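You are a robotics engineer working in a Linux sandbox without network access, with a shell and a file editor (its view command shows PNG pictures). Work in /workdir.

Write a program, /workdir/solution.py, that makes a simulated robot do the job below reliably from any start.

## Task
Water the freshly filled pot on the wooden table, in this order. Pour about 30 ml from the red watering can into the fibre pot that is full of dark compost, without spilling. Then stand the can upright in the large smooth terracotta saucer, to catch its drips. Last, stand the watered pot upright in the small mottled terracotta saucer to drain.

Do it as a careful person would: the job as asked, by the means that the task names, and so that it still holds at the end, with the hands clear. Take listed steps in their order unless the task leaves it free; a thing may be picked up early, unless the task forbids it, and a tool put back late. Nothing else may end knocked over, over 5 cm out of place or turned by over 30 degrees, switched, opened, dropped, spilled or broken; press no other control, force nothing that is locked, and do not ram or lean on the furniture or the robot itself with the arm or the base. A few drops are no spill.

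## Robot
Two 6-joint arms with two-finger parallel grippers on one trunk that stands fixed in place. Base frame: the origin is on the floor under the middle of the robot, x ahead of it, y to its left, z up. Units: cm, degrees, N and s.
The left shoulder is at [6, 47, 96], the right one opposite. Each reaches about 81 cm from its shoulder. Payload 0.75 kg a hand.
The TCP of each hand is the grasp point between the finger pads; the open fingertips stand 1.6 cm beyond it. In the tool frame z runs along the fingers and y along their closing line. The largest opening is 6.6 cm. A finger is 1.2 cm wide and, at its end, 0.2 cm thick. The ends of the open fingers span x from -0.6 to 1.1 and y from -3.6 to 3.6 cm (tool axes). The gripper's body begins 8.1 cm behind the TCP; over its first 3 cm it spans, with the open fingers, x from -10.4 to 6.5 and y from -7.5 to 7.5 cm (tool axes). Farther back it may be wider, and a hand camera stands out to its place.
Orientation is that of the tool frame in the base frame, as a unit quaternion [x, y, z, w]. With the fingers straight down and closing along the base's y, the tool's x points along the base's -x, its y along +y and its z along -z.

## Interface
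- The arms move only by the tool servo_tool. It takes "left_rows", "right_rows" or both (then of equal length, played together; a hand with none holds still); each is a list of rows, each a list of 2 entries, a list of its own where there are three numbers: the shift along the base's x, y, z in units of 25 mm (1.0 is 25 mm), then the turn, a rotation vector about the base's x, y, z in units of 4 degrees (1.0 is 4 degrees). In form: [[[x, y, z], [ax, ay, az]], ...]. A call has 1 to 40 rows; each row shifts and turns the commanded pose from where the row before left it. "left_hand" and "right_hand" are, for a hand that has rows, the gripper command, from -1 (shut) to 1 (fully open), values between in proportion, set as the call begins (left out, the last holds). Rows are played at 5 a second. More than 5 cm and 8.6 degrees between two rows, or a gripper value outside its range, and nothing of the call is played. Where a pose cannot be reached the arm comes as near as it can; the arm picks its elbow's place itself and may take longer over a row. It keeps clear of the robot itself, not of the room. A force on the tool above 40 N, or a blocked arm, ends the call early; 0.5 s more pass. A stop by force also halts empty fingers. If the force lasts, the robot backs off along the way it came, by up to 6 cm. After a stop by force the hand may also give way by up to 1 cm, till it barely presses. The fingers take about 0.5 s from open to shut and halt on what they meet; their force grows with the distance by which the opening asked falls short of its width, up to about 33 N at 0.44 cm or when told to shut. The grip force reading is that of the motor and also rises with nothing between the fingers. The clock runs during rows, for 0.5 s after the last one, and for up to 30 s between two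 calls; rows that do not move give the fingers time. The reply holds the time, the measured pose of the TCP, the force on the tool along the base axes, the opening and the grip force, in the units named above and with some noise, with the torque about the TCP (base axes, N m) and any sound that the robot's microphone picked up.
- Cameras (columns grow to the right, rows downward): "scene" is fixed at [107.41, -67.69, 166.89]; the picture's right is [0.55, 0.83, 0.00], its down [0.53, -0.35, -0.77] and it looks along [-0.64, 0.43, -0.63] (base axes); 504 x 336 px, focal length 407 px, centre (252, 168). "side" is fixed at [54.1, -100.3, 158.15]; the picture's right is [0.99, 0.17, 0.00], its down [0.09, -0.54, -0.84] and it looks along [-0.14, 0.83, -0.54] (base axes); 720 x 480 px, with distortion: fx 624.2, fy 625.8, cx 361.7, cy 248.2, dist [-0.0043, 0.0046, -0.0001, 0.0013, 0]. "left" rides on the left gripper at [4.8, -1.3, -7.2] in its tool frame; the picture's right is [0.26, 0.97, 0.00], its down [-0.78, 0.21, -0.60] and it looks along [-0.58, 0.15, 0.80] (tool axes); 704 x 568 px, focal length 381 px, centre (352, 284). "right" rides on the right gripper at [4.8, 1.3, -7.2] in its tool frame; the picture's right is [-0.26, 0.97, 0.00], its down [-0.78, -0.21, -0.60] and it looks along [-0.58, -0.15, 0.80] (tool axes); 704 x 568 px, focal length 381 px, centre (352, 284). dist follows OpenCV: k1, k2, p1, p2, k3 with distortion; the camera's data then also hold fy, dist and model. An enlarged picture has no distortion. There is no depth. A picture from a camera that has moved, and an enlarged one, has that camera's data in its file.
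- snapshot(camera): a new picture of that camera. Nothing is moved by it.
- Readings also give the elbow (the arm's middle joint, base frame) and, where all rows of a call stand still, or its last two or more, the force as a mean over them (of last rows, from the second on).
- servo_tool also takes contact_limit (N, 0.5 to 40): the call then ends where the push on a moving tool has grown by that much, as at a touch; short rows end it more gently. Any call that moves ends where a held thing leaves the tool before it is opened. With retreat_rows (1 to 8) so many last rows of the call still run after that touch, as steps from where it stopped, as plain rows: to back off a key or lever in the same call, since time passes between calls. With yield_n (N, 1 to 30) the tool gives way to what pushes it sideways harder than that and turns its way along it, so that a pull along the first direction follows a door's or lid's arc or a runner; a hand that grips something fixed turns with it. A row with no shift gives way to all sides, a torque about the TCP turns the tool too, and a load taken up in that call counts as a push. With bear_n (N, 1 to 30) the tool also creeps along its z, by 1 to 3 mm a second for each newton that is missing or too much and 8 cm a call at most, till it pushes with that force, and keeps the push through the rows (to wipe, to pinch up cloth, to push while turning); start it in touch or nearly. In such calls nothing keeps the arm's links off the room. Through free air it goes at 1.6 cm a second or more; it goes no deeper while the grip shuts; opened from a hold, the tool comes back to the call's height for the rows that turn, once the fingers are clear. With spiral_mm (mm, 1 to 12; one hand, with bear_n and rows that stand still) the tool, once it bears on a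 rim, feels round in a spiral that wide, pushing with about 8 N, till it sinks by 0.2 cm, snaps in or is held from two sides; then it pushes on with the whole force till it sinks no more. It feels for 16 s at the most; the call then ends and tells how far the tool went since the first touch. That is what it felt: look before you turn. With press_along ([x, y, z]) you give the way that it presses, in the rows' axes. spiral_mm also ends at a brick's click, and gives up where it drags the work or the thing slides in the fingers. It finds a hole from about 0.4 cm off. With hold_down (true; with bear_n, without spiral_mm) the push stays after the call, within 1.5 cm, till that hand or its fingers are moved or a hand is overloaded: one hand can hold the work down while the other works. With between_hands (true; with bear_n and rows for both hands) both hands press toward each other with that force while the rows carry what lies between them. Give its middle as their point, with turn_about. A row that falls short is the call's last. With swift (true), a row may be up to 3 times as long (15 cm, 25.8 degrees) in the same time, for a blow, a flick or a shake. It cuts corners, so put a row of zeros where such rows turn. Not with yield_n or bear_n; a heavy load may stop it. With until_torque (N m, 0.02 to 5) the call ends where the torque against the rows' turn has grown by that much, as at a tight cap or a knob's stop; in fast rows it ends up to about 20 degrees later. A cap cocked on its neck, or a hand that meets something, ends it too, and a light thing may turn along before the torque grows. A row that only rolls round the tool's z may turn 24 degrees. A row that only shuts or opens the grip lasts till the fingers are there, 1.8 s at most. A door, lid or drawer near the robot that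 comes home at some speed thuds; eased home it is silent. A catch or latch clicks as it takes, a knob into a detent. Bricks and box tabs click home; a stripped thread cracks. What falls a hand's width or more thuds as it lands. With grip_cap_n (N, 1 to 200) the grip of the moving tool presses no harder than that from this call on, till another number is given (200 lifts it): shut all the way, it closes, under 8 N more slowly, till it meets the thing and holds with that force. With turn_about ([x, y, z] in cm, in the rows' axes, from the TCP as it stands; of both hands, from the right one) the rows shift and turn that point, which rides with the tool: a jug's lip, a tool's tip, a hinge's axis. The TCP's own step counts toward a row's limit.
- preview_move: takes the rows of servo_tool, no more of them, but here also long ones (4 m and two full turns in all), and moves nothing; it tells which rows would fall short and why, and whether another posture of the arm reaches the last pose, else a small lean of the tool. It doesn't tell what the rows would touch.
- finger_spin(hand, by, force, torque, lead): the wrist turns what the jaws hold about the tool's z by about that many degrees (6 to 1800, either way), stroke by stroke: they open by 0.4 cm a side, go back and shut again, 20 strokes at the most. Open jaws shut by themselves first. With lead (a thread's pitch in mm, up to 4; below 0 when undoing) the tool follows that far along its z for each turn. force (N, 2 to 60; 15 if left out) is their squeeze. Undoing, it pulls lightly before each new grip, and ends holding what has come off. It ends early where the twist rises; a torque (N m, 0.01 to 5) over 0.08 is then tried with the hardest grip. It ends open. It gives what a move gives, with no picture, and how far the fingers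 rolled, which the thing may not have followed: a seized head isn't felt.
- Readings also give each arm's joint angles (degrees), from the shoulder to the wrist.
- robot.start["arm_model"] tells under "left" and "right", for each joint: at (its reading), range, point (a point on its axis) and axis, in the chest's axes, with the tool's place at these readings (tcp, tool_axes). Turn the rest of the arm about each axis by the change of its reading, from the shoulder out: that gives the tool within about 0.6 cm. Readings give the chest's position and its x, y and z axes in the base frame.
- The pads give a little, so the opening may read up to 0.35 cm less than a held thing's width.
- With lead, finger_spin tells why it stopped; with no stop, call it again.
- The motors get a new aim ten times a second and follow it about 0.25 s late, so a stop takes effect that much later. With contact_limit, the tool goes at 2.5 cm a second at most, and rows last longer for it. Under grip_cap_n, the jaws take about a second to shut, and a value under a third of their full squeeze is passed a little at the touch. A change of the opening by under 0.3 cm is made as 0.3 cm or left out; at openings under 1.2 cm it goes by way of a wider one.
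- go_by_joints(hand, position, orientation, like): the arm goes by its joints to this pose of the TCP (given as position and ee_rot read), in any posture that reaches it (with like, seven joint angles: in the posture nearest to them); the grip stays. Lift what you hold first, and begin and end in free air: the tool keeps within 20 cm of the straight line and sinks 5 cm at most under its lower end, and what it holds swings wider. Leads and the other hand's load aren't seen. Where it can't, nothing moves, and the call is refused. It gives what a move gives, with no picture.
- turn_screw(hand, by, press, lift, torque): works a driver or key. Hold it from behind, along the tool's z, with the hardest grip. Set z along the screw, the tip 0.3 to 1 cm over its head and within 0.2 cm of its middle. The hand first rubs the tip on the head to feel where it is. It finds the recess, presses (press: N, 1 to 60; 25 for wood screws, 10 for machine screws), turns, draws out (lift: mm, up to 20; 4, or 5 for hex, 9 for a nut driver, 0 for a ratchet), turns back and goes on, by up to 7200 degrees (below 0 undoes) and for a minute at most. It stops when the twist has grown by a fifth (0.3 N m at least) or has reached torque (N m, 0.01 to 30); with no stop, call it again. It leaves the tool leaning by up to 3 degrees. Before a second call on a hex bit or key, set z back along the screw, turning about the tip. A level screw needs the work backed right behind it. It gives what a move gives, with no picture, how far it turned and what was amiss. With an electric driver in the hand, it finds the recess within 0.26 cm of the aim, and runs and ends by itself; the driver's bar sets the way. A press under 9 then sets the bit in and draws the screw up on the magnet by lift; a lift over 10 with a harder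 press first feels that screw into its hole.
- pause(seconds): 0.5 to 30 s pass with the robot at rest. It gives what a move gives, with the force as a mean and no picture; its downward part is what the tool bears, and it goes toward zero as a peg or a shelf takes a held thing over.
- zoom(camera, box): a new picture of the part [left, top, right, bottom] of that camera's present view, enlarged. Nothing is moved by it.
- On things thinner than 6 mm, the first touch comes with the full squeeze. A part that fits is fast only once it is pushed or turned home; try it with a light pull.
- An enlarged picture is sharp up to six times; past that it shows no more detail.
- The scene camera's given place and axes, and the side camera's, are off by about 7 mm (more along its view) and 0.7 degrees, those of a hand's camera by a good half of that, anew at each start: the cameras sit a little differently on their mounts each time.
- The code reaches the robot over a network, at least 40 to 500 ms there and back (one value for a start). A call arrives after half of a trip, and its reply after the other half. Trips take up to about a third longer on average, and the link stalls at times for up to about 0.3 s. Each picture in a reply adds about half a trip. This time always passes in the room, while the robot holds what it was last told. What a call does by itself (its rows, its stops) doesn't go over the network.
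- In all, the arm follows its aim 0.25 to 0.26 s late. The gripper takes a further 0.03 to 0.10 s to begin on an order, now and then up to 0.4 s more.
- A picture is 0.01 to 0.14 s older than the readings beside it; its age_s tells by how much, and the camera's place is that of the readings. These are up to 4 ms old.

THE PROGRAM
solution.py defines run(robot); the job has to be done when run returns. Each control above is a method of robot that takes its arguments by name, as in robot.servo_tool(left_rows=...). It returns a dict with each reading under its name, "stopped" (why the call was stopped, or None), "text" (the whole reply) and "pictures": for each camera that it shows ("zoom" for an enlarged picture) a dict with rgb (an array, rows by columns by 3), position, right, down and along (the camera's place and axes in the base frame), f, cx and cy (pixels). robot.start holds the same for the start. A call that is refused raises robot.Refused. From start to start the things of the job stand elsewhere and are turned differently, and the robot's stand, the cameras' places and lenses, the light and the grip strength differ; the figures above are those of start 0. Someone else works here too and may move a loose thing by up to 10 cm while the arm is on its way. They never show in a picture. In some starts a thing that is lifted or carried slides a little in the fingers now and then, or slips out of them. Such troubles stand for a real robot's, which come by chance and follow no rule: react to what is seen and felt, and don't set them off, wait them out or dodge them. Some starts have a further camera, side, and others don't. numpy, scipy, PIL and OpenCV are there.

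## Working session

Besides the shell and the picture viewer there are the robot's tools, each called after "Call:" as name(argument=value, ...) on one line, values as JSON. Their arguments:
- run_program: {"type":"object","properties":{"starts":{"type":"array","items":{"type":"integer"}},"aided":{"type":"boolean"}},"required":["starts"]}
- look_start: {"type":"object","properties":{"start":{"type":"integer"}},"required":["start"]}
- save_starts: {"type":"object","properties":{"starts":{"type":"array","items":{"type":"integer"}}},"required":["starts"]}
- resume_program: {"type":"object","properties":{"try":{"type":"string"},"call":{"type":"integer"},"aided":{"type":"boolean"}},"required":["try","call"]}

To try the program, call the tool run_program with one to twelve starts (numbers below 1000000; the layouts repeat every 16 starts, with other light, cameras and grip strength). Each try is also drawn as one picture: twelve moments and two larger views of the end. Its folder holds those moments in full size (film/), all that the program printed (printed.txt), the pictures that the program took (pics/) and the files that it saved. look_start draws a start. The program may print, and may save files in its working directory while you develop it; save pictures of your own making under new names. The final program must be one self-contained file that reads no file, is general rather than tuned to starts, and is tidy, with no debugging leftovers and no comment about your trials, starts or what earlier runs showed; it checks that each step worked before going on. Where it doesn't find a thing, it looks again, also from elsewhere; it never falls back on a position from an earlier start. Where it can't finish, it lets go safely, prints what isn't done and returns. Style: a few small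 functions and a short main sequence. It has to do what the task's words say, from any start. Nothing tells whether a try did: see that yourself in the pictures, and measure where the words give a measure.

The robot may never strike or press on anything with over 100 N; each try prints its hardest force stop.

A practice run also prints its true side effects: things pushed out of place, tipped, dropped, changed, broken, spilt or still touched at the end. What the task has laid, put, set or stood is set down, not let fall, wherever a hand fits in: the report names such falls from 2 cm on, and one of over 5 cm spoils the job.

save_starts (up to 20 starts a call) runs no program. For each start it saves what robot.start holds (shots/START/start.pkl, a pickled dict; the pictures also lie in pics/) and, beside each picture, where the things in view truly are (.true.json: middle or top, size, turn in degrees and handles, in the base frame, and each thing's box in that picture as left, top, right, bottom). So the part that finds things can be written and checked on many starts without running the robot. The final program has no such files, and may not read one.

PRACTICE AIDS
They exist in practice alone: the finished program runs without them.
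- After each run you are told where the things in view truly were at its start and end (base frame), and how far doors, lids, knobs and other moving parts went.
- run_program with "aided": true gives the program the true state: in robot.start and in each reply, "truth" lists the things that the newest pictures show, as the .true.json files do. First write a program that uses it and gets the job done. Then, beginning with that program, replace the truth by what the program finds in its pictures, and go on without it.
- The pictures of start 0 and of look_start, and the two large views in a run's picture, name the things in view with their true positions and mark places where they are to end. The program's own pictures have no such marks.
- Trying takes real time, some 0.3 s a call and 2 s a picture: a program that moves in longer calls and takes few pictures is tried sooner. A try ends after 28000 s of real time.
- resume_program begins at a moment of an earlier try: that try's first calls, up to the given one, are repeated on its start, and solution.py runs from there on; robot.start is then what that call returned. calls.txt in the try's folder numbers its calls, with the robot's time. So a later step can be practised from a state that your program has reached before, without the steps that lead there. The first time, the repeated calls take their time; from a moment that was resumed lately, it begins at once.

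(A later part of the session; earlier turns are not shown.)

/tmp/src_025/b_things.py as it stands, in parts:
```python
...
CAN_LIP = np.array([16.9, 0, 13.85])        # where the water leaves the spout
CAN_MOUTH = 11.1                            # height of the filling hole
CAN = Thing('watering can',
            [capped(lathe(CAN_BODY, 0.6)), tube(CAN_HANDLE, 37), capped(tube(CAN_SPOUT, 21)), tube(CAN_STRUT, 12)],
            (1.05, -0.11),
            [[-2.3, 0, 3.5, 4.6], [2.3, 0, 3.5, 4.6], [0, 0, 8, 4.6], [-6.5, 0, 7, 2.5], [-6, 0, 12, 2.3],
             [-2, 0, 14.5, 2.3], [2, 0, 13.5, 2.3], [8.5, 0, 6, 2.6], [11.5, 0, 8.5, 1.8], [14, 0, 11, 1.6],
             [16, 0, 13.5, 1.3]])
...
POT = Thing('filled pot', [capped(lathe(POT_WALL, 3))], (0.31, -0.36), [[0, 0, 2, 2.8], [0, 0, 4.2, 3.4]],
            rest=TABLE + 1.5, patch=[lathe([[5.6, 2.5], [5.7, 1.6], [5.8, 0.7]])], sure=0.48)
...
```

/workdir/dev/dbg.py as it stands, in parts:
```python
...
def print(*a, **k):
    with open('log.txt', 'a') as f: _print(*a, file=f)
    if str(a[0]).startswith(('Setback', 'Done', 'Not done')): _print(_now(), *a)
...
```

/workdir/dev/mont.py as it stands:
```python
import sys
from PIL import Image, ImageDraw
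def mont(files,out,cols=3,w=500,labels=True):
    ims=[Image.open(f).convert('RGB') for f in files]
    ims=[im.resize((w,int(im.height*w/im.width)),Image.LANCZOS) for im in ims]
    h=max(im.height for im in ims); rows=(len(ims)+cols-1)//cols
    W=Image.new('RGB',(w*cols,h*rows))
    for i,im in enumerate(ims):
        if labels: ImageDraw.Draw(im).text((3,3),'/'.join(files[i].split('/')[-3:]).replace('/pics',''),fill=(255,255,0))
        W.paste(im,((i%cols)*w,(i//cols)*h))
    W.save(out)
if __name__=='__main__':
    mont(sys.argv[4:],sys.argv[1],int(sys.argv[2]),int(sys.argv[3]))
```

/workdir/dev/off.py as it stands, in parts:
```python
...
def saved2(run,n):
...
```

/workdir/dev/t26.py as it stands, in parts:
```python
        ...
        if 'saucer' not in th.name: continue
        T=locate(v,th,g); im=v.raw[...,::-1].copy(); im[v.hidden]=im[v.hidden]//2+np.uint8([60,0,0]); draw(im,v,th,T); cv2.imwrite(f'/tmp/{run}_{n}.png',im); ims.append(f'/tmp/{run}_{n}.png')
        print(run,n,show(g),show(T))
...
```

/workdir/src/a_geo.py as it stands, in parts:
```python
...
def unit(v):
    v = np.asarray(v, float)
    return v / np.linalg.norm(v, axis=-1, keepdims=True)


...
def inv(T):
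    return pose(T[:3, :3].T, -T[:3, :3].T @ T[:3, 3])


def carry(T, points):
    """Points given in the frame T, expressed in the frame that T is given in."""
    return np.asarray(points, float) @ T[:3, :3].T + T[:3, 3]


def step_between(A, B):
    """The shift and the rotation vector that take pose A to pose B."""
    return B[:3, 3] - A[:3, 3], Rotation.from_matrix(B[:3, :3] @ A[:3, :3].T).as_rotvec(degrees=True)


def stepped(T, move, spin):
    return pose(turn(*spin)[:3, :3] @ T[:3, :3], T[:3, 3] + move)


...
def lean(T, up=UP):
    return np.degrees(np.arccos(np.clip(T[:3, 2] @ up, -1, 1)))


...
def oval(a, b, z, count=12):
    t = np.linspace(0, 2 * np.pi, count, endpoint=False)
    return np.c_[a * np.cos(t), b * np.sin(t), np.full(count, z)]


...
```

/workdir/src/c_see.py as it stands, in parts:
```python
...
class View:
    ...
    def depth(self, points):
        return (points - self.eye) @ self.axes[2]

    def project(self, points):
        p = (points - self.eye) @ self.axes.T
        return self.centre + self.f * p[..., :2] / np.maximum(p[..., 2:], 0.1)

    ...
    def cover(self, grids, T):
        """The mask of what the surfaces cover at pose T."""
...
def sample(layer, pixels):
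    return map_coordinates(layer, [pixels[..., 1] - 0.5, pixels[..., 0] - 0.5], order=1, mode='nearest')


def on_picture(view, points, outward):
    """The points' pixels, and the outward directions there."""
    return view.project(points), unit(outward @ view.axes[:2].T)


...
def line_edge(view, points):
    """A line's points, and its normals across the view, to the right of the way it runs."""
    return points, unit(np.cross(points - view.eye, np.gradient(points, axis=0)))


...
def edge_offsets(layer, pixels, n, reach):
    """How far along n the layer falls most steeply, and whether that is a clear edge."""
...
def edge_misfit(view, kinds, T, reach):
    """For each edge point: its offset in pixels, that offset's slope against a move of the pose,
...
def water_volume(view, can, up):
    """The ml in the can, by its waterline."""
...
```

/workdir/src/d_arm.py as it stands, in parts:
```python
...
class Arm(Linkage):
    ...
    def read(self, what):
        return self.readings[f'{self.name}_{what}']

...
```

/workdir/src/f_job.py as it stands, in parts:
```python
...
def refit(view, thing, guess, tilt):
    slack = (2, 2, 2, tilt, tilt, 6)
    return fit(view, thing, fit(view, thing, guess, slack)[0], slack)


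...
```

```bash
cd /workdir && cat > dev/t36.py <<'EOF'
exec(open('/workdir/dev/off.py').read())
import re
_contours=contours; MODE=['']
def hole(view,T):
    points,outward=line_edge(view,carry(T,oval(*HOLE,CAN_MOUTH+0.05,48)))
    free=sample(cv2.dilate(view.cover(CAN.grids[1:2],T),np.ones((5,5))),view.project(points))==0
    return points[free],outward[free]
HOLE=(3.5,2.4)
def contours(view,thing,T):
    k=_contours(view,thing,T)
    if thing is CAN and 'clip' in MODE[0]: k=[(k[0][0],np.maximum(k[0][1],0))]
    return k
def pourviews(run):
    L=open(f'runs/{run}/log.txt').read().split('\n'); out=[]; n=None; up=None
    for l in L:
        m=re.search(r'see#(\d+) filled .* ypr \[(.*?)\]',l)
        if m: n=int(m[1]); up=Rotation.from_euler('ZYX',np.array(m[2].split(),float),degrees=True).as_matrix()[:,2]
        if 'water_volume V' in l: out.append((n,up))
    return out
if __name__=='__main__':
  rng=np.random.default_rng(0)
  for run in sys.argv[1:]:
    P=pourviews(run); up=np.mean([u for n,u in P],0); print(run)
    for n,_ in P[:2]+P[3:14:3]:
        v,d=saved2(run,n); g,T=d[CAN]; pot=d[POT][1]; row=''
        G=[stepped(T,rng.normal(0,.4,3),rng.normal(0,1,3)) for _ in range(5)]
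        for MODE[0] in ('','clip'):
            R=[]
            for g in G:
                F,s=refit(v,CAN,g,6)
                try: V=water_volume(v,F,unit(up))
                except Setback: V=np.nan
                R.append([s,V,lean(F,unit(up)),*(carry(F,CAN_LIP)-pot[:3,3])])
            R=np.array(R); row+=f'  {MODE[0]} {R.mean(0).round(2)} sd {R.std(0)[1:].round(1)}'
        print(' ',n,row)
EOF
python3 dev/t36.py 027_start105 027_start121 027_start112 027_start127 027_start123 027_start118
```

```text
027_start105
  37    [  0.9  250.92  14.59  -0.38  -1.03  13.06] sd [0. 0. 0. 0. 0.]  clip [  0.9  253.44  14.6   -0.35  -1.03  13.02] sd [0. 0. 0. 0. 0.]
  43    [  0.81 278.11  23.85  -0.05  -1.14  10.02] sd [0.7 0.7 0.  0.2 0. ]  clip [  0.81 252.7   22.06  -0.76  -1.16  11.11] sd [3.2 0.3 0.1 0.2 0.2]
  45    [  0.85 280.32  24.    -0.43  -1.32  10.26] sd [0.1 0.  0.  0.  0. ]  clip [  0.87 257.04  22.44  -1.05  -1.33  11.22] sd [0.3 0.  0.  0.  0. ]
  48    [  0.82 280.15  24.11  -0.37  -1.4   10.15] sd [0.1 0.  0.  0.  0. ]  clip [  0.84 254.31  22.38  -1.05  -1.4   11.21] sd [3.  0.2 0.1 0.  0.1]
  51    [  0.85 282.41  24.32  -0.33  -1.05  10.16] sd [0. 0. 0. 0. 0.]  clip [  0.86 253.36  22.27  -1.12  -1.07  11.39] sd [0.1 0.  0.  0.  0. ]
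  54    [  0.85 281.59  24.21  -0.19  -1.12  10.13] sd [0.3 0.  0.  0.  0. ]  clip [  0.84 252.49  22.27  -0.96  -1.14  11.32] sd [0.7 0.  0.  0.  0. ]
027_start121
  39    [  0.87 247.03  13.    -0.19  -1.19  13.18] sd [0. 0. 0. 0. 0.]  clip [  0.89 251.99  13.19  -0.07  -1.18  13.01] sd [0. 0. 0. 0. 0.]
  43    [  0.87 258.27  23.86  -0.36  -1.29  10.33] sd [0. 0. 0. 0. 0.]  clip [  0.88 258.07  23.81  -0.38  -1.29  10.36] sd [0.2 0.  0.  0.  0. ]
  45    [  0.73 308.08  26.03   1.19  -1.84   7.42] sd [0.5 0.1 0.1 0.  0.1]  clip [  0.84 258.44  23.58  -0.23  -1.5    9.67] sd [0. 0. 0. 0. 0.]
  48    [  0.75 296.1   25.13   0.85  -1.87   7.96] sd [19.7  1.2  0.6  0.2  0.9]  clip [  0.85 259.47  23.63  -0.24  -1.55   9.71] sd [0. 0. 0. 0. 0.]
  51    [  0.74 304.74  25.37   1.06  -1.82   7.59] sd [2.2 0.2 0.  0.  0.1]  clip [  0.84 262.41  23.34  -0.18  -1.51   9.57] sd [7.9 0.  0.2 0.2 0.4]
  57    [  0.84 283.39  23.09  -0.47  -1.25  10.55] sd [0.1 0.  0.  0.  0. ]  clip [  0.86 251.52  21.05  -1.26  -1.34  11.83] sd [0.1 0.  0.  0.  0. ]
027_start112
  36    [  0.91 262.38  14.76  -0.03  -1.89  12.93] sd [0.2 0.  0.  0.  0. ]  clip [  0.9  264.87  14.9    0.04  -1.88  12.83] sd [0. 0. 0. 0. 0.]
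  42    [  0.85 276.76  23.69  -0.43  -1.8   10.15] sd [0.5 0.  0.  0.  0. ]  clip [  0.89 267.43  22.92  -0.68  -1.81  10.57] sd [7.1 0.6 0.2 0.  0.4]
  44    [  0.9  273.75  23.34  -0.53  -1.79  10.3 ] sd [0.1 0.  0.  0.  0. ]  clip [  0.93 263.43  22.59  -0.79  -1.8   10.73] sd [0.4 0.  0.  0.  0. ]
  47    [  0.87 281.35  24.47  -0.05  -1.8    9.54] sd [0.1 0.  0.  0.  0. ]  clip [  0.9  267.12  23.05  -0.44  -1.91  10.17] sd [7.5 0.  0.2 0.2 0.4]
  68    [  0.96 261.16  24.99   0.47  -1.68   9.97] sd [0. 0. 0. 0. 0.]  clip [  0.96 262.08  24.98   0.49  -1.68   9.95] sd [0. 0. 0. 0. 0.]
  71    [  0.95 262.16  24.26   0.03  -1.79  10.1 ] sd [0. 0. 0. 0. 0.]  clip [  0.94 265.36  24.33   0.1   -1.79   9.98] sd [0. 0. 0. 0. 0.]
027_start127
  37    [  0.92 254.8   14.5    0.25  -0.79  12.46] sd [0.8 0.1 0.  0.  0. ]  clip [  0.92 254.57  14.48   0.24  -0.79  12.46] sd [0.3 0.  0.  0.  0. ]
  42    [  0.94 252.07  24.22   0.44  -0.46  10.56] sd [0. 0. 0. 0. 0.]  clip [  0.94 252.42  24.23   0.44  -0.46  10.55] sd [0. 0. 0. 0. 0.]
  44    [  0.84 232.39  24.57  -0.06  -0.58  10.6 ] sd [21.   1.   0.3  0.1  0.6]  clip [  0.89 242.92  25.07   0.11  -0.63  10.28] sd [0. 0. 0. 0. 0.]
  47    [  0.85 220.7   24.4   -0.01  -0.47  10.71] sd [20.2  1.   0.3  0.1  0.6]  clip [  0.85 220.92  24.42  -0.01  -0.47  10.71] sd [19.8  0.9  0.3  0.1  0.7]
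027_start123
  36    [  0.95 257.73  14.15   2.05   0.01  12.75] sd [0. 0. 0. 0. 0.]  clip [  0.95 257.76  14.15   2.05   0.01  12.75] sd [0. 0. 0. 0. 0.]
  41    [  0.83 260.73  24.22   1.4   -0.39   9.89] sd [4.8 0.4 0.1 0.3 0.3]  clip [  0.82 260.05  24.09   1.39  -0.41   9.9 ] sd [5.2 0.4 0.1 0.3 0.3]
  43    [  0.87 259.39  24.3    1.33  -0.33   9.88] sd [2.  0.2 0.  0.2 0.2]  clip [  0.87 259.93  24.24   1.34  -0.35   9.86] sd [2.7 0.3 0.1 0.2 0.2]
  46    [  0.89 250.48  24.44   1.56  -0.38  10.2 ] sd [2.4 0.3 0.1 0.2 0.2]  clip [  0.89 250.28  24.45   1.56  -0.38  10.2 ] sd [2.4 0.3 0.1 0.2 0.2]
  49    [  0.85 236.43  24.19   1.55  -0.29  10.29] sd [3.  0.1 0.1 0.2 0.2]  clip [  0.85 236.58  24.18   1.55  -0.3   10.28] sd [3.4 0.2 0.1 0.2 0.2]
  52    [  0.88 240.88  24.25   1.62  -0.38  10.29] sd [2.3 0.2 0.1 0.2 0.2]  clip [  0.86 240.3   24.23   1.62  -0.39  10.29] sd [2.4 0.3 0.1 0.2 0.2]
027_start118
  36    [  0.96 256.16  15.11  -0.18   0.33  12.69] sd [0. 0. 0. 0. 0.]  clip [  0.94 255.95  15.13  -0.18   0.33  12.68] sd [0. 0. 0. 0. 0.]
  41    [  0.98 258.18  23.73  -0.34   0.09  10.27] sd [0. 0. 0. 0. 0.]  clip [  0.98 258.18  23.73  -0.34   0.09  10.26] sd [0. 0. 0. 0. 0.]
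  43    [  0.95 258.78  23.66  -0.39   0.05  10.49] sd [0. 0. 0. 0. 0.]  clip [  0.95 258.81  23.65  -0.39   0.05  10.49] sd [0. 0. 0. 0. 0.]
  46    [  0.95 254.73  24.06  -0.42   0.19  10.48] sd [0. 0. 0. 0. 0.]  clip [  0.94 254.7   24.05  -0.42   0.19  10.49] sd [0. 0. 0. 0. 0.]
  49    [  0.95 233.72  24.02  -0.41   0.2   10.57] sd [0. 0. 0. 0. 0.]  clip [  0.95 233.71  24.02  -0.41   0.2   10.56] sd [0. 0. 0. 0. 0.]
  52    [  0.94 229.19  24.17  -0.39   0.17  10.42] sd [0. 0. 0. 0. 0.]  clip [  0.94 229.21  24.17  -0.4    0.17  10.41] sd [0. 0. 0. 0. 0.]
```

```bash
cd /workdir && cat > dev/t37.py <<'EOF'
src=open('/workdir/dev/t36.py').read(); exec(src[:src.index("if __name__")])
MODE[0]='clip'; ims=[]
for run,n in [('027_start127',44),('027_start123',41),('027_start105',45),('027_start112',42),('027_start118',43),('025_start105',45)]:
    v,d=saved2(run,n); T=refit(v,CAN,d[CAN][1],6)[0]
    c=v.project(carry(T,[3,0,9])).astype(int); x0,y0=max(c[0]-130,0),max(c[1]-130,0); K=3
    im=cv2.resize(v.raw[y0:y0+260,x0:x0+260,::-1],None,fx=K,fy=K,interpolation=cv2.INTER_CUBIC)
    im=np.uint8(255*(im/255.)**0.7)
    for where,layer in contours(v,CAN,T):
        X,o=where(T); u,nn=on_picture(v,X,o); dd,ok=edge_offsets(layer,u,nn,3)
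        for a,k,e,m in zip(u,ok,dd,nn): cv2.circle(im,tuple(((a-[x0,y0])*K).astype(int)),1,(255,255,0) if k and abs(e)<1.2 else (0,255,255) if k else (255,0,255),-1)
    for a in v.project(hole(v,T)[0]): cv2.circle(im,tuple(((a-[x0,y0])*K).astype(int)),1,(0,255,0),-1)
    f=f'/tmp/{run}_{n}.png'; cv2.imwrite(f,im); ims.append(f)
import os; os.system('python3 dev/mont.py my/a.png 3 660 '+' '.join(ims))
EOF
python3 dev/t37.py
```

```text
(no output)
```

View /workdir/my/a.png

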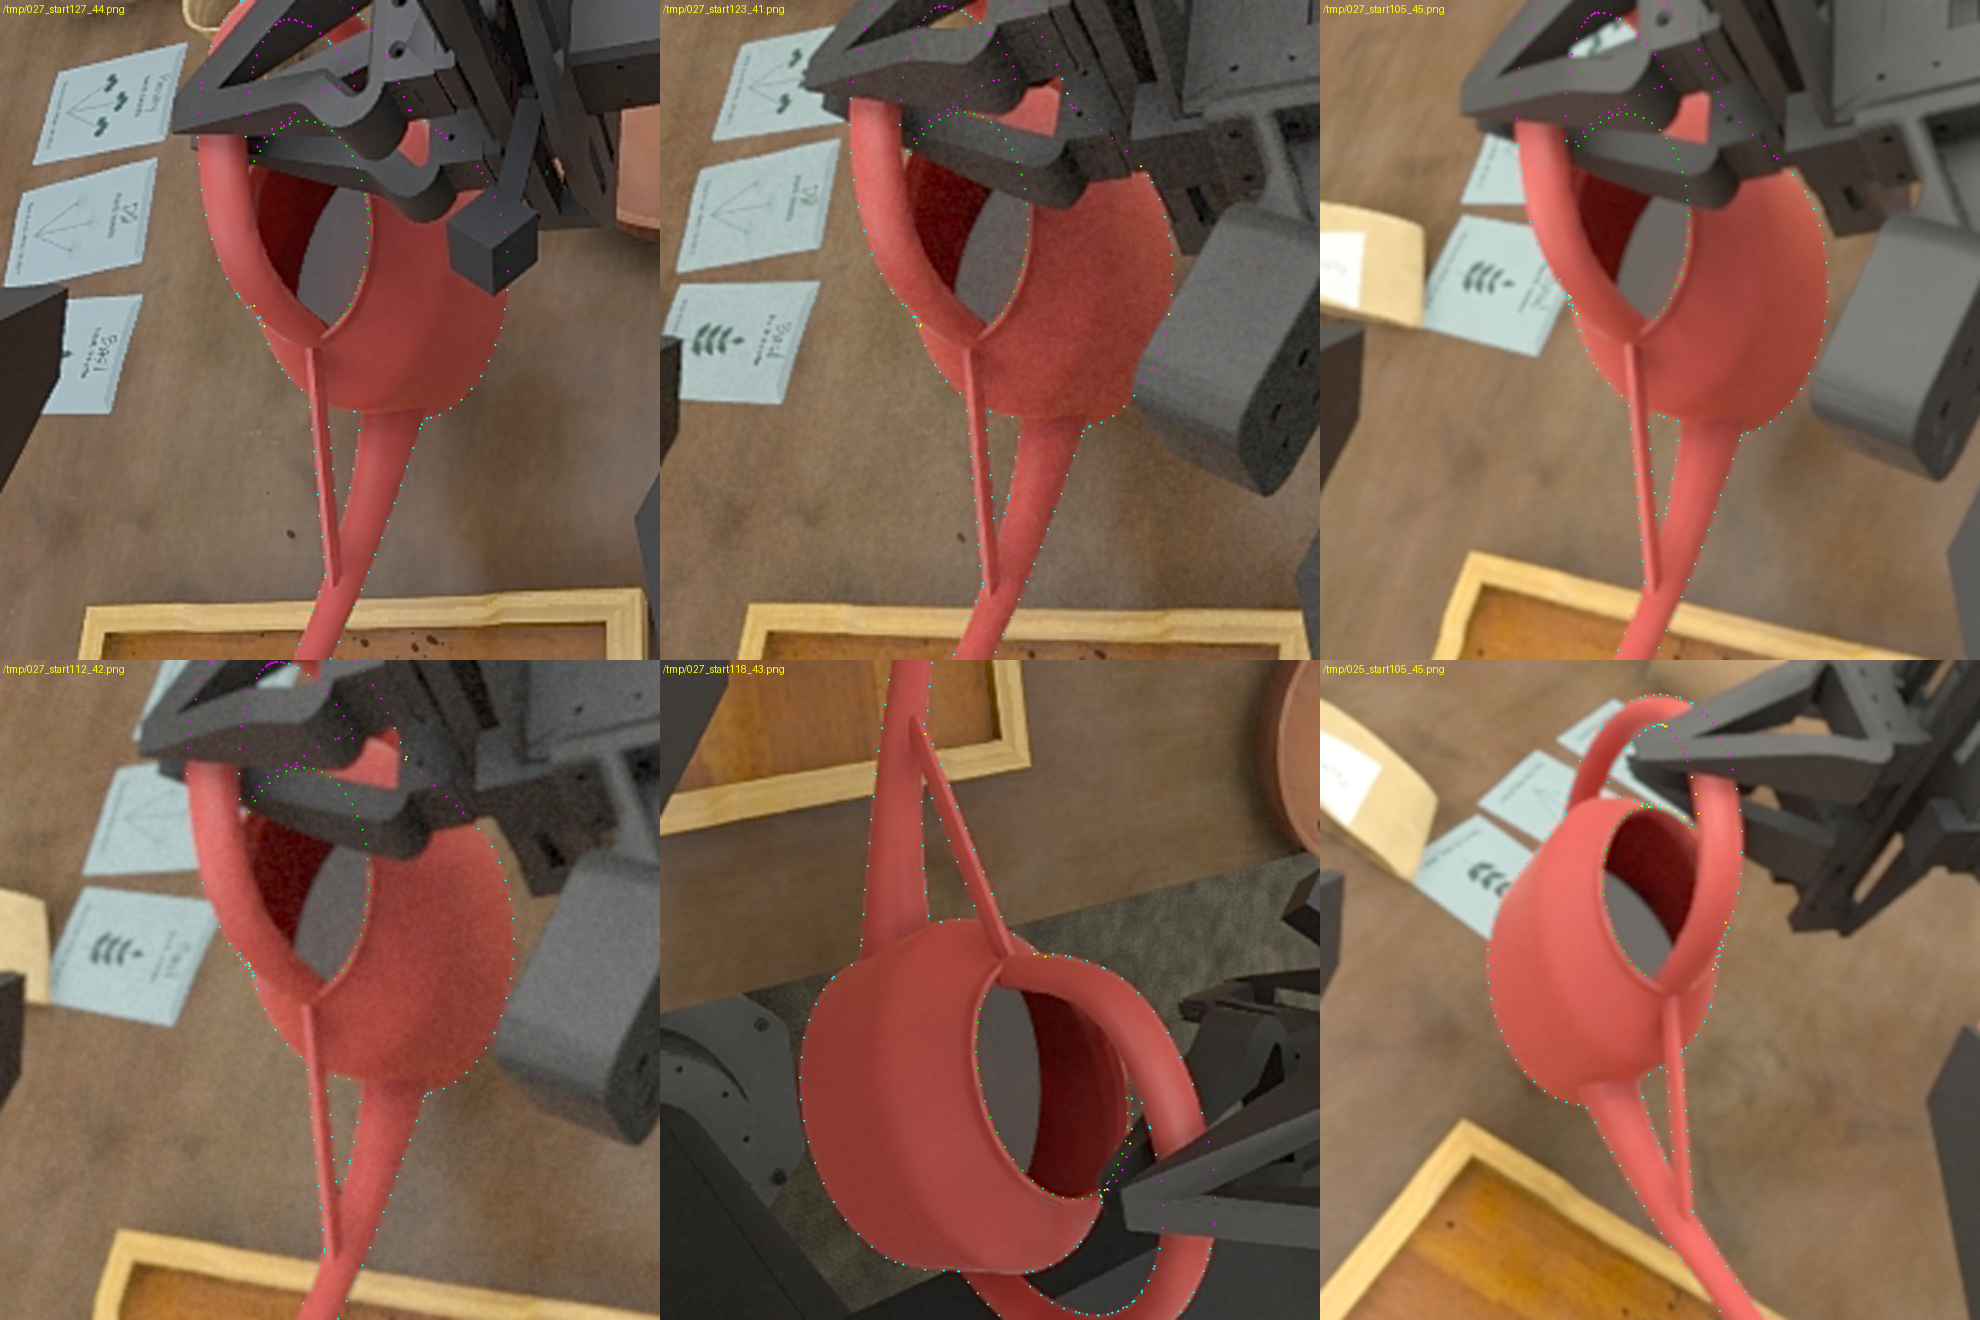

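```bash
cd /workdir && cat > dev/t38.py <<'EOF'
src=open('/workdir/dev/t36.py').read(); exec(src[:src.index("if __name__")])
def rim(view,ring,T):
    points, outward = line_edge(view, carry(T, ring))
    front = np.sum(unit(points - points.mean(0)) * unit(view.eye - points), 1) > -0.1
    return points[front], outward[front]
RING=oval(3.5,2.4,11.15,60)
MODE[0]='clip'; A=[];B=[]
for run in ['027_start118','027_start116','027_start120','027_start124','027_start126','025_start113','025_start105','025_start119','024_start109']:
    for n,_ in pourviews(run)[:8:3]:
        v,d=saved2(run,n); T=refit(v,CAN,d[CAN][1],6)[0]; layer=contours(v,CAN,T)[0][1]
        X,o=rim(v,RING,T); u,nn=on_picture(v,X,o); dd,ok=edge_offsets(-layer,u,nn,3)
        L=carry(inv(T),X); ang=np.degrees(np.arctan2(abs(L[:,1])/2.4,L[:,0]/3.5))
        cm=dd*v.depth(X)/v.f
        print(run,n,ok.sum(),len(ok),[round(float(np.median(cm[ok&(ang>=a)&(ang<a+30)])),2) if (ok&(ang>=a)&(ang<a+30)).any() else None for a in range(0,180,30)])
EOF
python3 dev/t38.py
```

```text
027_start118 36 21 29 [-0.04, -0.04, -0.02, 0.01, -0.01, None]
027_start118 43 24 29 [-0.07, -0.05, -0.02, -0.0, -0.01, -0.02]
027_start118 46 25 29 [-0.04, -0.05, -0.02, -0.01, -0.0, -0.03]
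027_start116 36 21 30 [-0.04, -0.03, -0.02, -0.0, -0.03, None]
027_start116 43 25 28 [0.07, -0.04, -0.02, 0.0, -0.0, -0.02]
027_start116 46 26 29 [0.09, -0.04, -0.01, -0.0, -0.0, -0.03]
027_start120 36 19 30 [-0.03, -0.02, -0.02, -0.01, -0.05, None]
027_start120 43 22 29 [-0.07, -0.07, -0.02, 0.0, -0.02, None]
027_start120 46 22 30 [-0.08, -0.06, -0.01, -0.0, -0.04, None]
027_start124 36 21 30 [-0.06, -0.04, -0.03, -0.02, -0.0, None]
027_start124 43 22 28 [-0.07, -0.08, -0.04, -0.02, 0.0, None]
027_start124 46 23 29 [-0.08, -0.07, -0.04, -0.01, 0.0, -0.01]
027_start126 36 21 30 [-0.04, -0.04, -0.01, 0.0, -0.01, None]
027_start126 43 27 29 [0.08, -0.05, -0.02, 0.0, -0.01, -0.03]
027_start126 46 23 29 [-0.04, -0.05, -0.02, 0.0, -0.0, 0.03]
025_start113 34 22 30 [0.12, -0.05, -0.03, 0.0, -0.0, None]
025_start113 41 25 29 [0.15, -0.05, -0.01, -0.01, 0.01, -0.0]
025_start113 44 23 29 [-0.08, -0.06, -0.03, -0.02, -0.0, -0.01]
025_start105 36 18 31 [-0.05, -0.03, -0.02, -0.04, None, None]
025_start105 43 19 31 [0.04, -0.01, -0.03, -0.03, -0.03, None]
025_start105 46 19 31 [0.01, -0.0, 0.01, -0.02, -0.03, None]
025_start119 35 21 30 [-0.08, -0.05, -0.03, -0.01, -0.01, None]
025_start119 42 24 29 [-0.04, -0.05, -0.02, -0.01, -0.01, -0.02]
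025_start119 45 24 29 [-0.06, -0.06, -0.02, -0.0, -0.02, -0.03]
024_start109 23 21 30 [0.11, -0.03, 0.0, 0.02, 0.0, None]
024_start109 30 22 29 [-0.04, -0.04, 0.0, 0.01, 0.02, None]
024_start109 33 23 29 [-0.02, -0.04, 0.0, 0.01, 0.01, None]
```

```bash
cd /workdir && cat > dev/t39.py <<'EOF'
src=open('/workdir/dev/t36.py').read(); exec(src[:src.index("if __name__")])
def rim(view,ring,T):
    points, outward = line_edge(view, carry(T, ring))
    front = np.sum(unit(points - points.mean(0)) * unit(view.eye - points), 1) > -0.1
    return points[front], outward[front]
RING=(oval(3.47,2.38,11.15,72)-[0.03,0,0])[4:-3]
def contours(view,thing,T):
    k=_contours(view,thing,T)
    if thing is CAN:
        k=[(k[0][0],np.maximum(k[0][1],0))]
        if 'rim' in MODE[0]: k.append((functools.partial(rim,view,RING),-k[0][1]))
    return k
def fit_edges(view, kinds, guess, slack, px_per_cm):
    T, stiffness = guess, 1 / np.array(slack) ** 2
    for reach in np.maximum(np.array([1.2, 0.9, 0.6, 0.45, 0.3, 0.2, 0.15, 0.15]) * px_per_cm, 2.5).round():
        offset, slope, clear, blocked = edge_misfit(view, kinds, T, reach)
        if clear.sum() < 12:
            return guess, 0.0
        weight = clear / (1 + (offset / (0.3 * reach)) ** 2) / (0.5 * reach) ** 2
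        if 'blk' in MODE[0]: weight=weight*~blocked
        if 'sq' in MODE[0]: weight=weight/(1 + (offset / (0.5 * reach)) ** 2)
        change = np.linalg.solve(slope.T @ (slope * weight[:, None]) + np.diag(stiffness),
                                 slope.T @ (weight * offset) + stiffness * np.concatenate(step_between(T, guess)))
        T = stepped(T, change[:3], change[3:])
    matched = clear & (abs(offset) < max(1.2, 0.08 * px_per_cm))
    return T, matched.sum() / max(np.sum(matched | ~blocked), 0.4 * len(offset))
rng=np.random.default_rng(0)
for run in sys.argv[2:]:
    P=pourviews(run); up=np.mean([u for n,u in P],0); print(run)
    for n,_ in P[:2]+P[3:14:3]:
        v,d=saved2(run,n); g,T=d[CAN]; pot=d[POT][1]; row=''
        G=[stepped(T,rng.normal(0,.4,3),rng.normal(0,1,3)) for _ in range(5)]
        for MODE[0] in sys.argv[1].split(','):
            R=[]
            for g in G:
                F,s=refit(v,CAN,g,6)
                try: V=water_volume(v,F,unit(up))
                except Setback: V=np.nan
                R.append([s,V,lean(F,unit(up)),*(carry(F,CAN_LIP)-pot[:3,3])])
            R=np.array(R); m=R.mean(0); row+=f' | {MODE[0]} {m[0]:.2f} V {m[1]:5.1f}~{R[:,1].std():4.1f} t {m[2]:.1f} z {m[5]:.1f}'
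        print(' ',n,row)
EOF
(python3 dev/t39.py a,rim,rimblk,rimsq 027_start105 027_start121 027_start112 > /tmp/f0 & python3 dev/t39.py a,rim,rimblk,rimsq 027_start127 027_start123 027_start118 025_start114 >/tmp/f1; wait); cat /tmp/f0 /tmp/f1
```

```text
027_start105
  37  | a 0.90 V 253.4~ 0.0 t 14.6 z 13.0 | rim 0.85 V 253.3~ 0.0 t 14.7 z 13.0 | rimblk 0.85 V 253.4~ 0.0 t 14.7 z 13.0 | rimsq 0.85 V 253.1~ 0.0 t 14.6 z 13.0
  43  | a 0.81 V 252.7~ 3.2 t 22.1 z 11.1 | rim 0.79 V 253.2~ 0.1 t 22.3 z 11.1 | rimblk 0.80 V 252.7~ 0.0 t 22.3 z 11.1 | rimsq 0.79 V 253.5~ 0.1 t 22.3 z 11.1
  45  | a 0.87 V 257.0~ 0.3 t 22.4 z 11.2 | rim 0.83 V 254.3~ 0.0 t 22.3 z 11.3 | rimblk 0.84 V 254.1~ 0.1 t 22.3 z 11.3 | rimsq 0.84 V 254.3~ 0.0 t 22.3 z 11.3
  48  | a 0.84 V 254.3~ 3.0 t 22.4 z 11.2 | rim 0.81 V 253.7~ 0.0 t 22.4 z 11.2 | rimblk 0.81 V 253.8~ 0.0 t 22.4 z 11.2 | rimsq 0.81 V 254.3~ 0.0 t 22.4 z 11.2
  51  | a 0.86 V 253.4~ 0.1 t 22.3 z 11.4 | rim 0.82 V 252.9~ 0.0 t 22.3 z 11.4 | rimblk 0.82 V 253.5~ 0.0 t 22.3 z 11.4 | rimsq 0.82 V 253.3~ 0.0 t 22.3 z 11.4
  54  | a 0.84 V 252.5~ 0.7 t 22.3 z 11.3 | rim 0.81 V 254.5~ 0.0 t 22.4 z 11.2 | rimblk 0.81 V 254.4~ 0.0 t 22.4 z 11.3 | rimsq 0.80 V 254.7~ 0.0 t 22.4 z 11.2
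027_start121
  39  | a 0.89 V 252.0~ 0.0 t 13.2 z 13.0 | rim 0.86 V 255.2~ 0.0 t 13.4 z 12.9 | rimblk 0.86 V 254.9~ 0.1 t 13.4 z 12.9 | rimsq 0.86 V 255.1~ 0.1 t 13.4 z 12.9
  43  | a 0.88 V 258.1~ 0.2 t 23.8 z 10.4 | rim 0.84 V 256.3~ 0.0 t 23.7 z 10.4 | rimblk 0.83 V 256.2~ 0.0 t 23.7 z 10.4 | rimsq 0.77 V 274.5~37.0 t 23.7 z 10.2
  45  | a 0.84 V 258.4~ 0.0 t 23.6 z 9.7 | rim 0.82 V 256.6~ 0.0 t 23.4 z 9.7 | rimblk 0.83 V 256.5~ 0.0 t 23.4 z 9.7 | rimsq 0.82 V 256.6~ 0.0 t 23.5 z 9.8
  48  | a 0.85 V 259.5~ 0.0 t 23.6 z 9.7 | rim 0.81 V 256.9~ 0.0 t 23.5 z 9.8 | rimblk 0.81 V 256.6~ 0.0 t 23.4 z 9.8 | rimsq 0.80 V 256.7~ 0.0 t 23.4 z 9.8
  51  | a 0.84 V 262.4~ 7.9 t 23.3 z 9.6 | rim 0.82 V 257.4~ 0.1 t 23.3 z 9.8 | rimblk 0.83 V 257.6~ 0.1 t 23.3 z 9.8 | rimsq 0.82 V 257.2~ 0.4 t 23.2 z 9.8
  57  | a 0.86 V 251.5~ 0.1 t 21.0 z 11.8 | rim 0.82 V 253.2~ 0.0 t 21.2 z 11.8 | rimblk 0.84 V 252.7~ 0.0 t 21.1 z 11.8 | rimsq 0.82 V 253.4~ 0.0 t 21.2 z 11.8
027_start112
  36  | a 0.90 V 264.9~ 0.0 t 14.9 z 12.8 | rim 0.88 V 260.2~ 0.0 t 14.6 z 13.0 | rimblk 0.89 V 260.6~ 0.0 t 14.7 z 13.0 | rimsq 0.88 V 259.9~ 0.0 t 14.6 z 13.0
  42  | a 0.89 V 267.4~ 7.1 t 22.9 z 10.6 | rim 0.90 V 259.4~ 0.0 t 22.3 z 10.9 | rimblk 0.90 V 259.5~ 0.0 t 22.3 z 10.9 | rimsq 0.90 V 260.0~ 0.0 t 22.3 z 10.9
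  44  | a 0.93 V 263.4~ 0.4 t 22.6 z 10.7 | rim 0.91 V 259.5~ 0.0 t 22.4 z 10.9 | rimblk 0.88 V 260.3~ 1.0 t 22.4 z 10.8 | rimsq 0.91 V 260.4~ 0.0 t 22.4 z 10.9
  47  | a 0.90 V 267.1~ 7.5 t 23.1 z 10.2 | rim 0.87 V 259.7~ 0.1 t 22.8 z 10.5 | rimblk 0.87 V 259.8~ 0.2 t 22.8 z 10.5 | rimsq 0.87 V 260.2~ 0.1 t 22.8 z 10.5
  68  | a 0.96 V 262.1~ 0.0 t 25.0 z 9.9 | rim 0.94 V 262.1~ 0.0 t 25.0 z 10.0 | rimblk 0.94 V 261.7~ 0.0 t 25.0 z 10.0 | rimsq 0.95 V 262.4~ 0.0 t 25.0 z 10.0
  71  | a 0.94 V 265.4~ 0.0 t 24.3 z 10.0 | rim 0.93 V 263.3~ 0.0 t 24.2 z 10.1 | rimblk 0.93 V 263.4~ 0.0 t 24.2 z 10.0 | rimsq 0.93 V 263.5~ 0.0 t 24.2 z 10.1
027_start127
  37  | a 0.88 V 266.5~16.8 t 15.3 z 11.9 | rim 0.85 V 258.0~ 7.7 t 14.7 z 12.3 | rimblk 0.88 V 254.4~ 0.0 t 14.5 z 12.5 | rimsq 0.88 V 254.2~ 0.0 t 14.4 z 12.5
  42  | a 0.94 V 252.4~ 0.0 t 24.2 z 10.5 | rim 0.92 V 252.5~ 0.0 t 24.2 z 10.5 | rimblk 0.92 V 252.4~ 0.0 t 24.2 z 10.5 | rimsq 0.91 V 252.8~ 0.0 t 24.2 z 10.5
  44  | a 0.79 V 222.6~24.9 t 24.2 z 10.9 | rim 0.87 V 243.0~ 0.0 t 25.1 z 10.3 | rimblk 0.87 V 242.9~ 0.0 t 25.1 z 10.3 | rimsq 0.87 V 243.1~ 0.0 t 25.1 z 10.3
  47  | a 0.85 V 220.8~20.0 t 24.4 z 10.7 | rim 0.83 V 220.7~20.2 t 24.2 z 10.8 | rimblk 0.84 V 220.6~20.1 t 24.4 z 10.7 | rimsq 0.83 V 221.0~19.7 t 24.3 z 10.8
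027_start123
  36  | a 0.95 V 257.8~ 0.0 t 14.1 z 12.7 | rim 0.89 V 256.1~ 0.0 t 14.0 z 12.8 | rimblk 0.89 V 256.2~ 0.0 t 14.0 z 12.8 | rimsq 0.88 V 255.7~ 0.0 t 14.0 z 12.9
  41  | a 0.85 V 260.9~ 4.6 t 24.2 z 9.9 | rim 0.83 V 257.4~ 5.0 t 24.3 z 10.1 | rimblk 0.83 V 257.6~ 4.7 t 24.3 z 10.1 | rimsq 0.86 V 255.5~ 0.1 t 24.3 z 10.3
  43  | a 0.87 V 259.6~ 2.0 t 24.3 z 9.9 | rim 0.87 V 256.9~ 0.0 t 24.3 z 10.1 | rimblk 0.86 V 257.0~ 0.0 t 24.3 z 10.0 | rimsq 0.86 V 257.6~ 0.0 t 24.3 z 10.1
  46  | a 0.77 V 253.9~ 2.4 t 24.0 z 9.9 | rim 0.82 V 250.7~ 4.5 t 24.4 z 10.2 | rimblk 0.85 V 249.6~ 3.8 t 24.4 z 10.3 | rimsq 0.86 V 246.9~ 1.2 t 24.4 z 10.4
  49  | a 0.78 V 238.5~ 3.3 t 24.0 z 10.1 | rim 0.85 V 240.5~ 4.0 t 24.3 z 10.2 | rimblk 0.82 V 240.1~ 3.8 t 24.3 z 10.2 | rimsq 0.85 V 239.7~ 0.7 t 24.3 z 10.4
  52  | a 0.78 V 243.9~ 2.5 t 23.8 z 9.9 | rim 0.82 V 241.4~ 4.5 t 24.3 z 10.3 | rimblk 0.82 V 242.6~ 3.7 t 24.2 z 10.2 | rimsq 0.84 V 242.3~ 4.2 t 24.2 z 10.3
027_start118
  36  | a 0.94 V 255.9~ 0.0 t 15.1 z 12.7 | rim 0.94 V 256.0~ 0.0 t 15.1 z 12.7 | rimblk 0.94 V 256.0~ 0.0 t 15.1 z 12.7 | rimsq 0.94 V 256.7~ 0.0 t 15.1 z 12.7
  41  | a 0.98 V 258.2~ 0.0 t 23.7 z 10.3 | rim 0.98 V 258.1~ 0.0 t 23.7 z 10.3 | rimblk 0.98 V 258.1~ 0.0 t 23.7 z 10.3 | rimsq 0.98 V 258.2~ 0.0 t 23.7 z 10.3
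  43  | a 0.95 V 258.8~ 0.0 t 23.7 z 10.5 | rim 0.95 V 258.8~ 0.0 t 23.7 z 10.5 | rimblk 0.95 V 258.8~ 0.0 t 23.7 z 10.5 | rimsq 0.95 V 259.0~ 0.0 t 23.7 z 10.5
  46  | a 0.94 V 254.7~ 0.0 t 24.1 z 10.5 | rim 0.94 V 254.8~ 0.0 t 24.0 z 10.5 | rimblk 0.95 V 254.8~ 0.0 t 24.1 z 10.5 | rimsq 0.94 V 255.0~ 0.0 t 24.0 z 10.5
  49  | a 0.95 V 233.7~ 0.0 t 24.0 z 10.6 | rim 0.95 V 233.8~ 0.0 t 24.0 z 10.6 | rimblk 0.95 V 233.8~ 0.0 t 24.0 z 10.6 | rimsq 0.95 V 233.9~ 0.0 t 24.0 z 10.6
  52  | a 0.94 V 229.2~ 0.0 t 24.2 z 10.4 | rim 0.94 V 229.2~ 0.0 t 24.2 z 10.4 | rimblk 0.94 V 229.1~ 0.0 t 24.2 z 10.4 | rimsq 0.94 V 229.3~ 0.0 t 24.2 z 10.4
025_start114
  35  | a 0.92 V 255.5~ 0.0 t 15.1 z 12.9 | rim 0.88 V 254.5~ 0.0 t 15.1 z 12.9 | rimblk 0.87 V 255.0~ 0.0 t 15.1 z 12.9 | rimsq 0.88 V 254.4~ 0.0 t 15.1 z 12.9
  41  | a 0.81 V 262.9~ 3.3 t 23.6 z 10.0 | rim 0.85 V 255.1~ 1.6 t 24.3 z 10.4 | rimblk 0.77 V 264.8~ 1.2 t 23.5 z 10.0 | rimsq 0.88 V 254.5~ 0.2 t 24.4 z 10.4
  43  | a 0.85 V 258.1~ 2.9 t 24.0 z 10.3 | rim 0.88 V 254.8~ 0.1 t 24.6 z 10.5 | rimblk 0.79 V 262.5~ 0.4 t 23.6 z 10.0 | rimsq 0.87 V 255.0~ 0.0 t 24.6 z 10.5
  46  | a 0.80 V 252.4~ 0.9 t 23.3 z 9.8 | rim 0.89 V 242.3~ 0.0 t 24.8 z 10.3 | rimblk 0.77 V 252.4~ 4.3 t 23.6 z 9.9 | rimsq 0.90 V 242.2~ 0.0 t 24.8 z 10.3
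  49  | a 0.82 V 238.6~ 0.4 t 23.3 z 9.8 | rim 0.86 V 232.7~ 4.3 t 24.6 z 10.2 | rimblk 0.77 V 241.4~ 0.8 t 23.4 z 9.8 | rimsq 0.88 V 230.3~ 0.2 t 24.8 z 10.4
  52  | a 0.85 V 230.5~ 3.8 t 22.4 z 10.3 | rim 0.80 V 234.2~ 7.4 t 23.4 z 10.3 | rimblk 0.82 V 234.4~ 4.5 t 22.6 z 10.2 | rimsq 0.84 V 228.8~ 7.2 t 23.9 z 10.5
```

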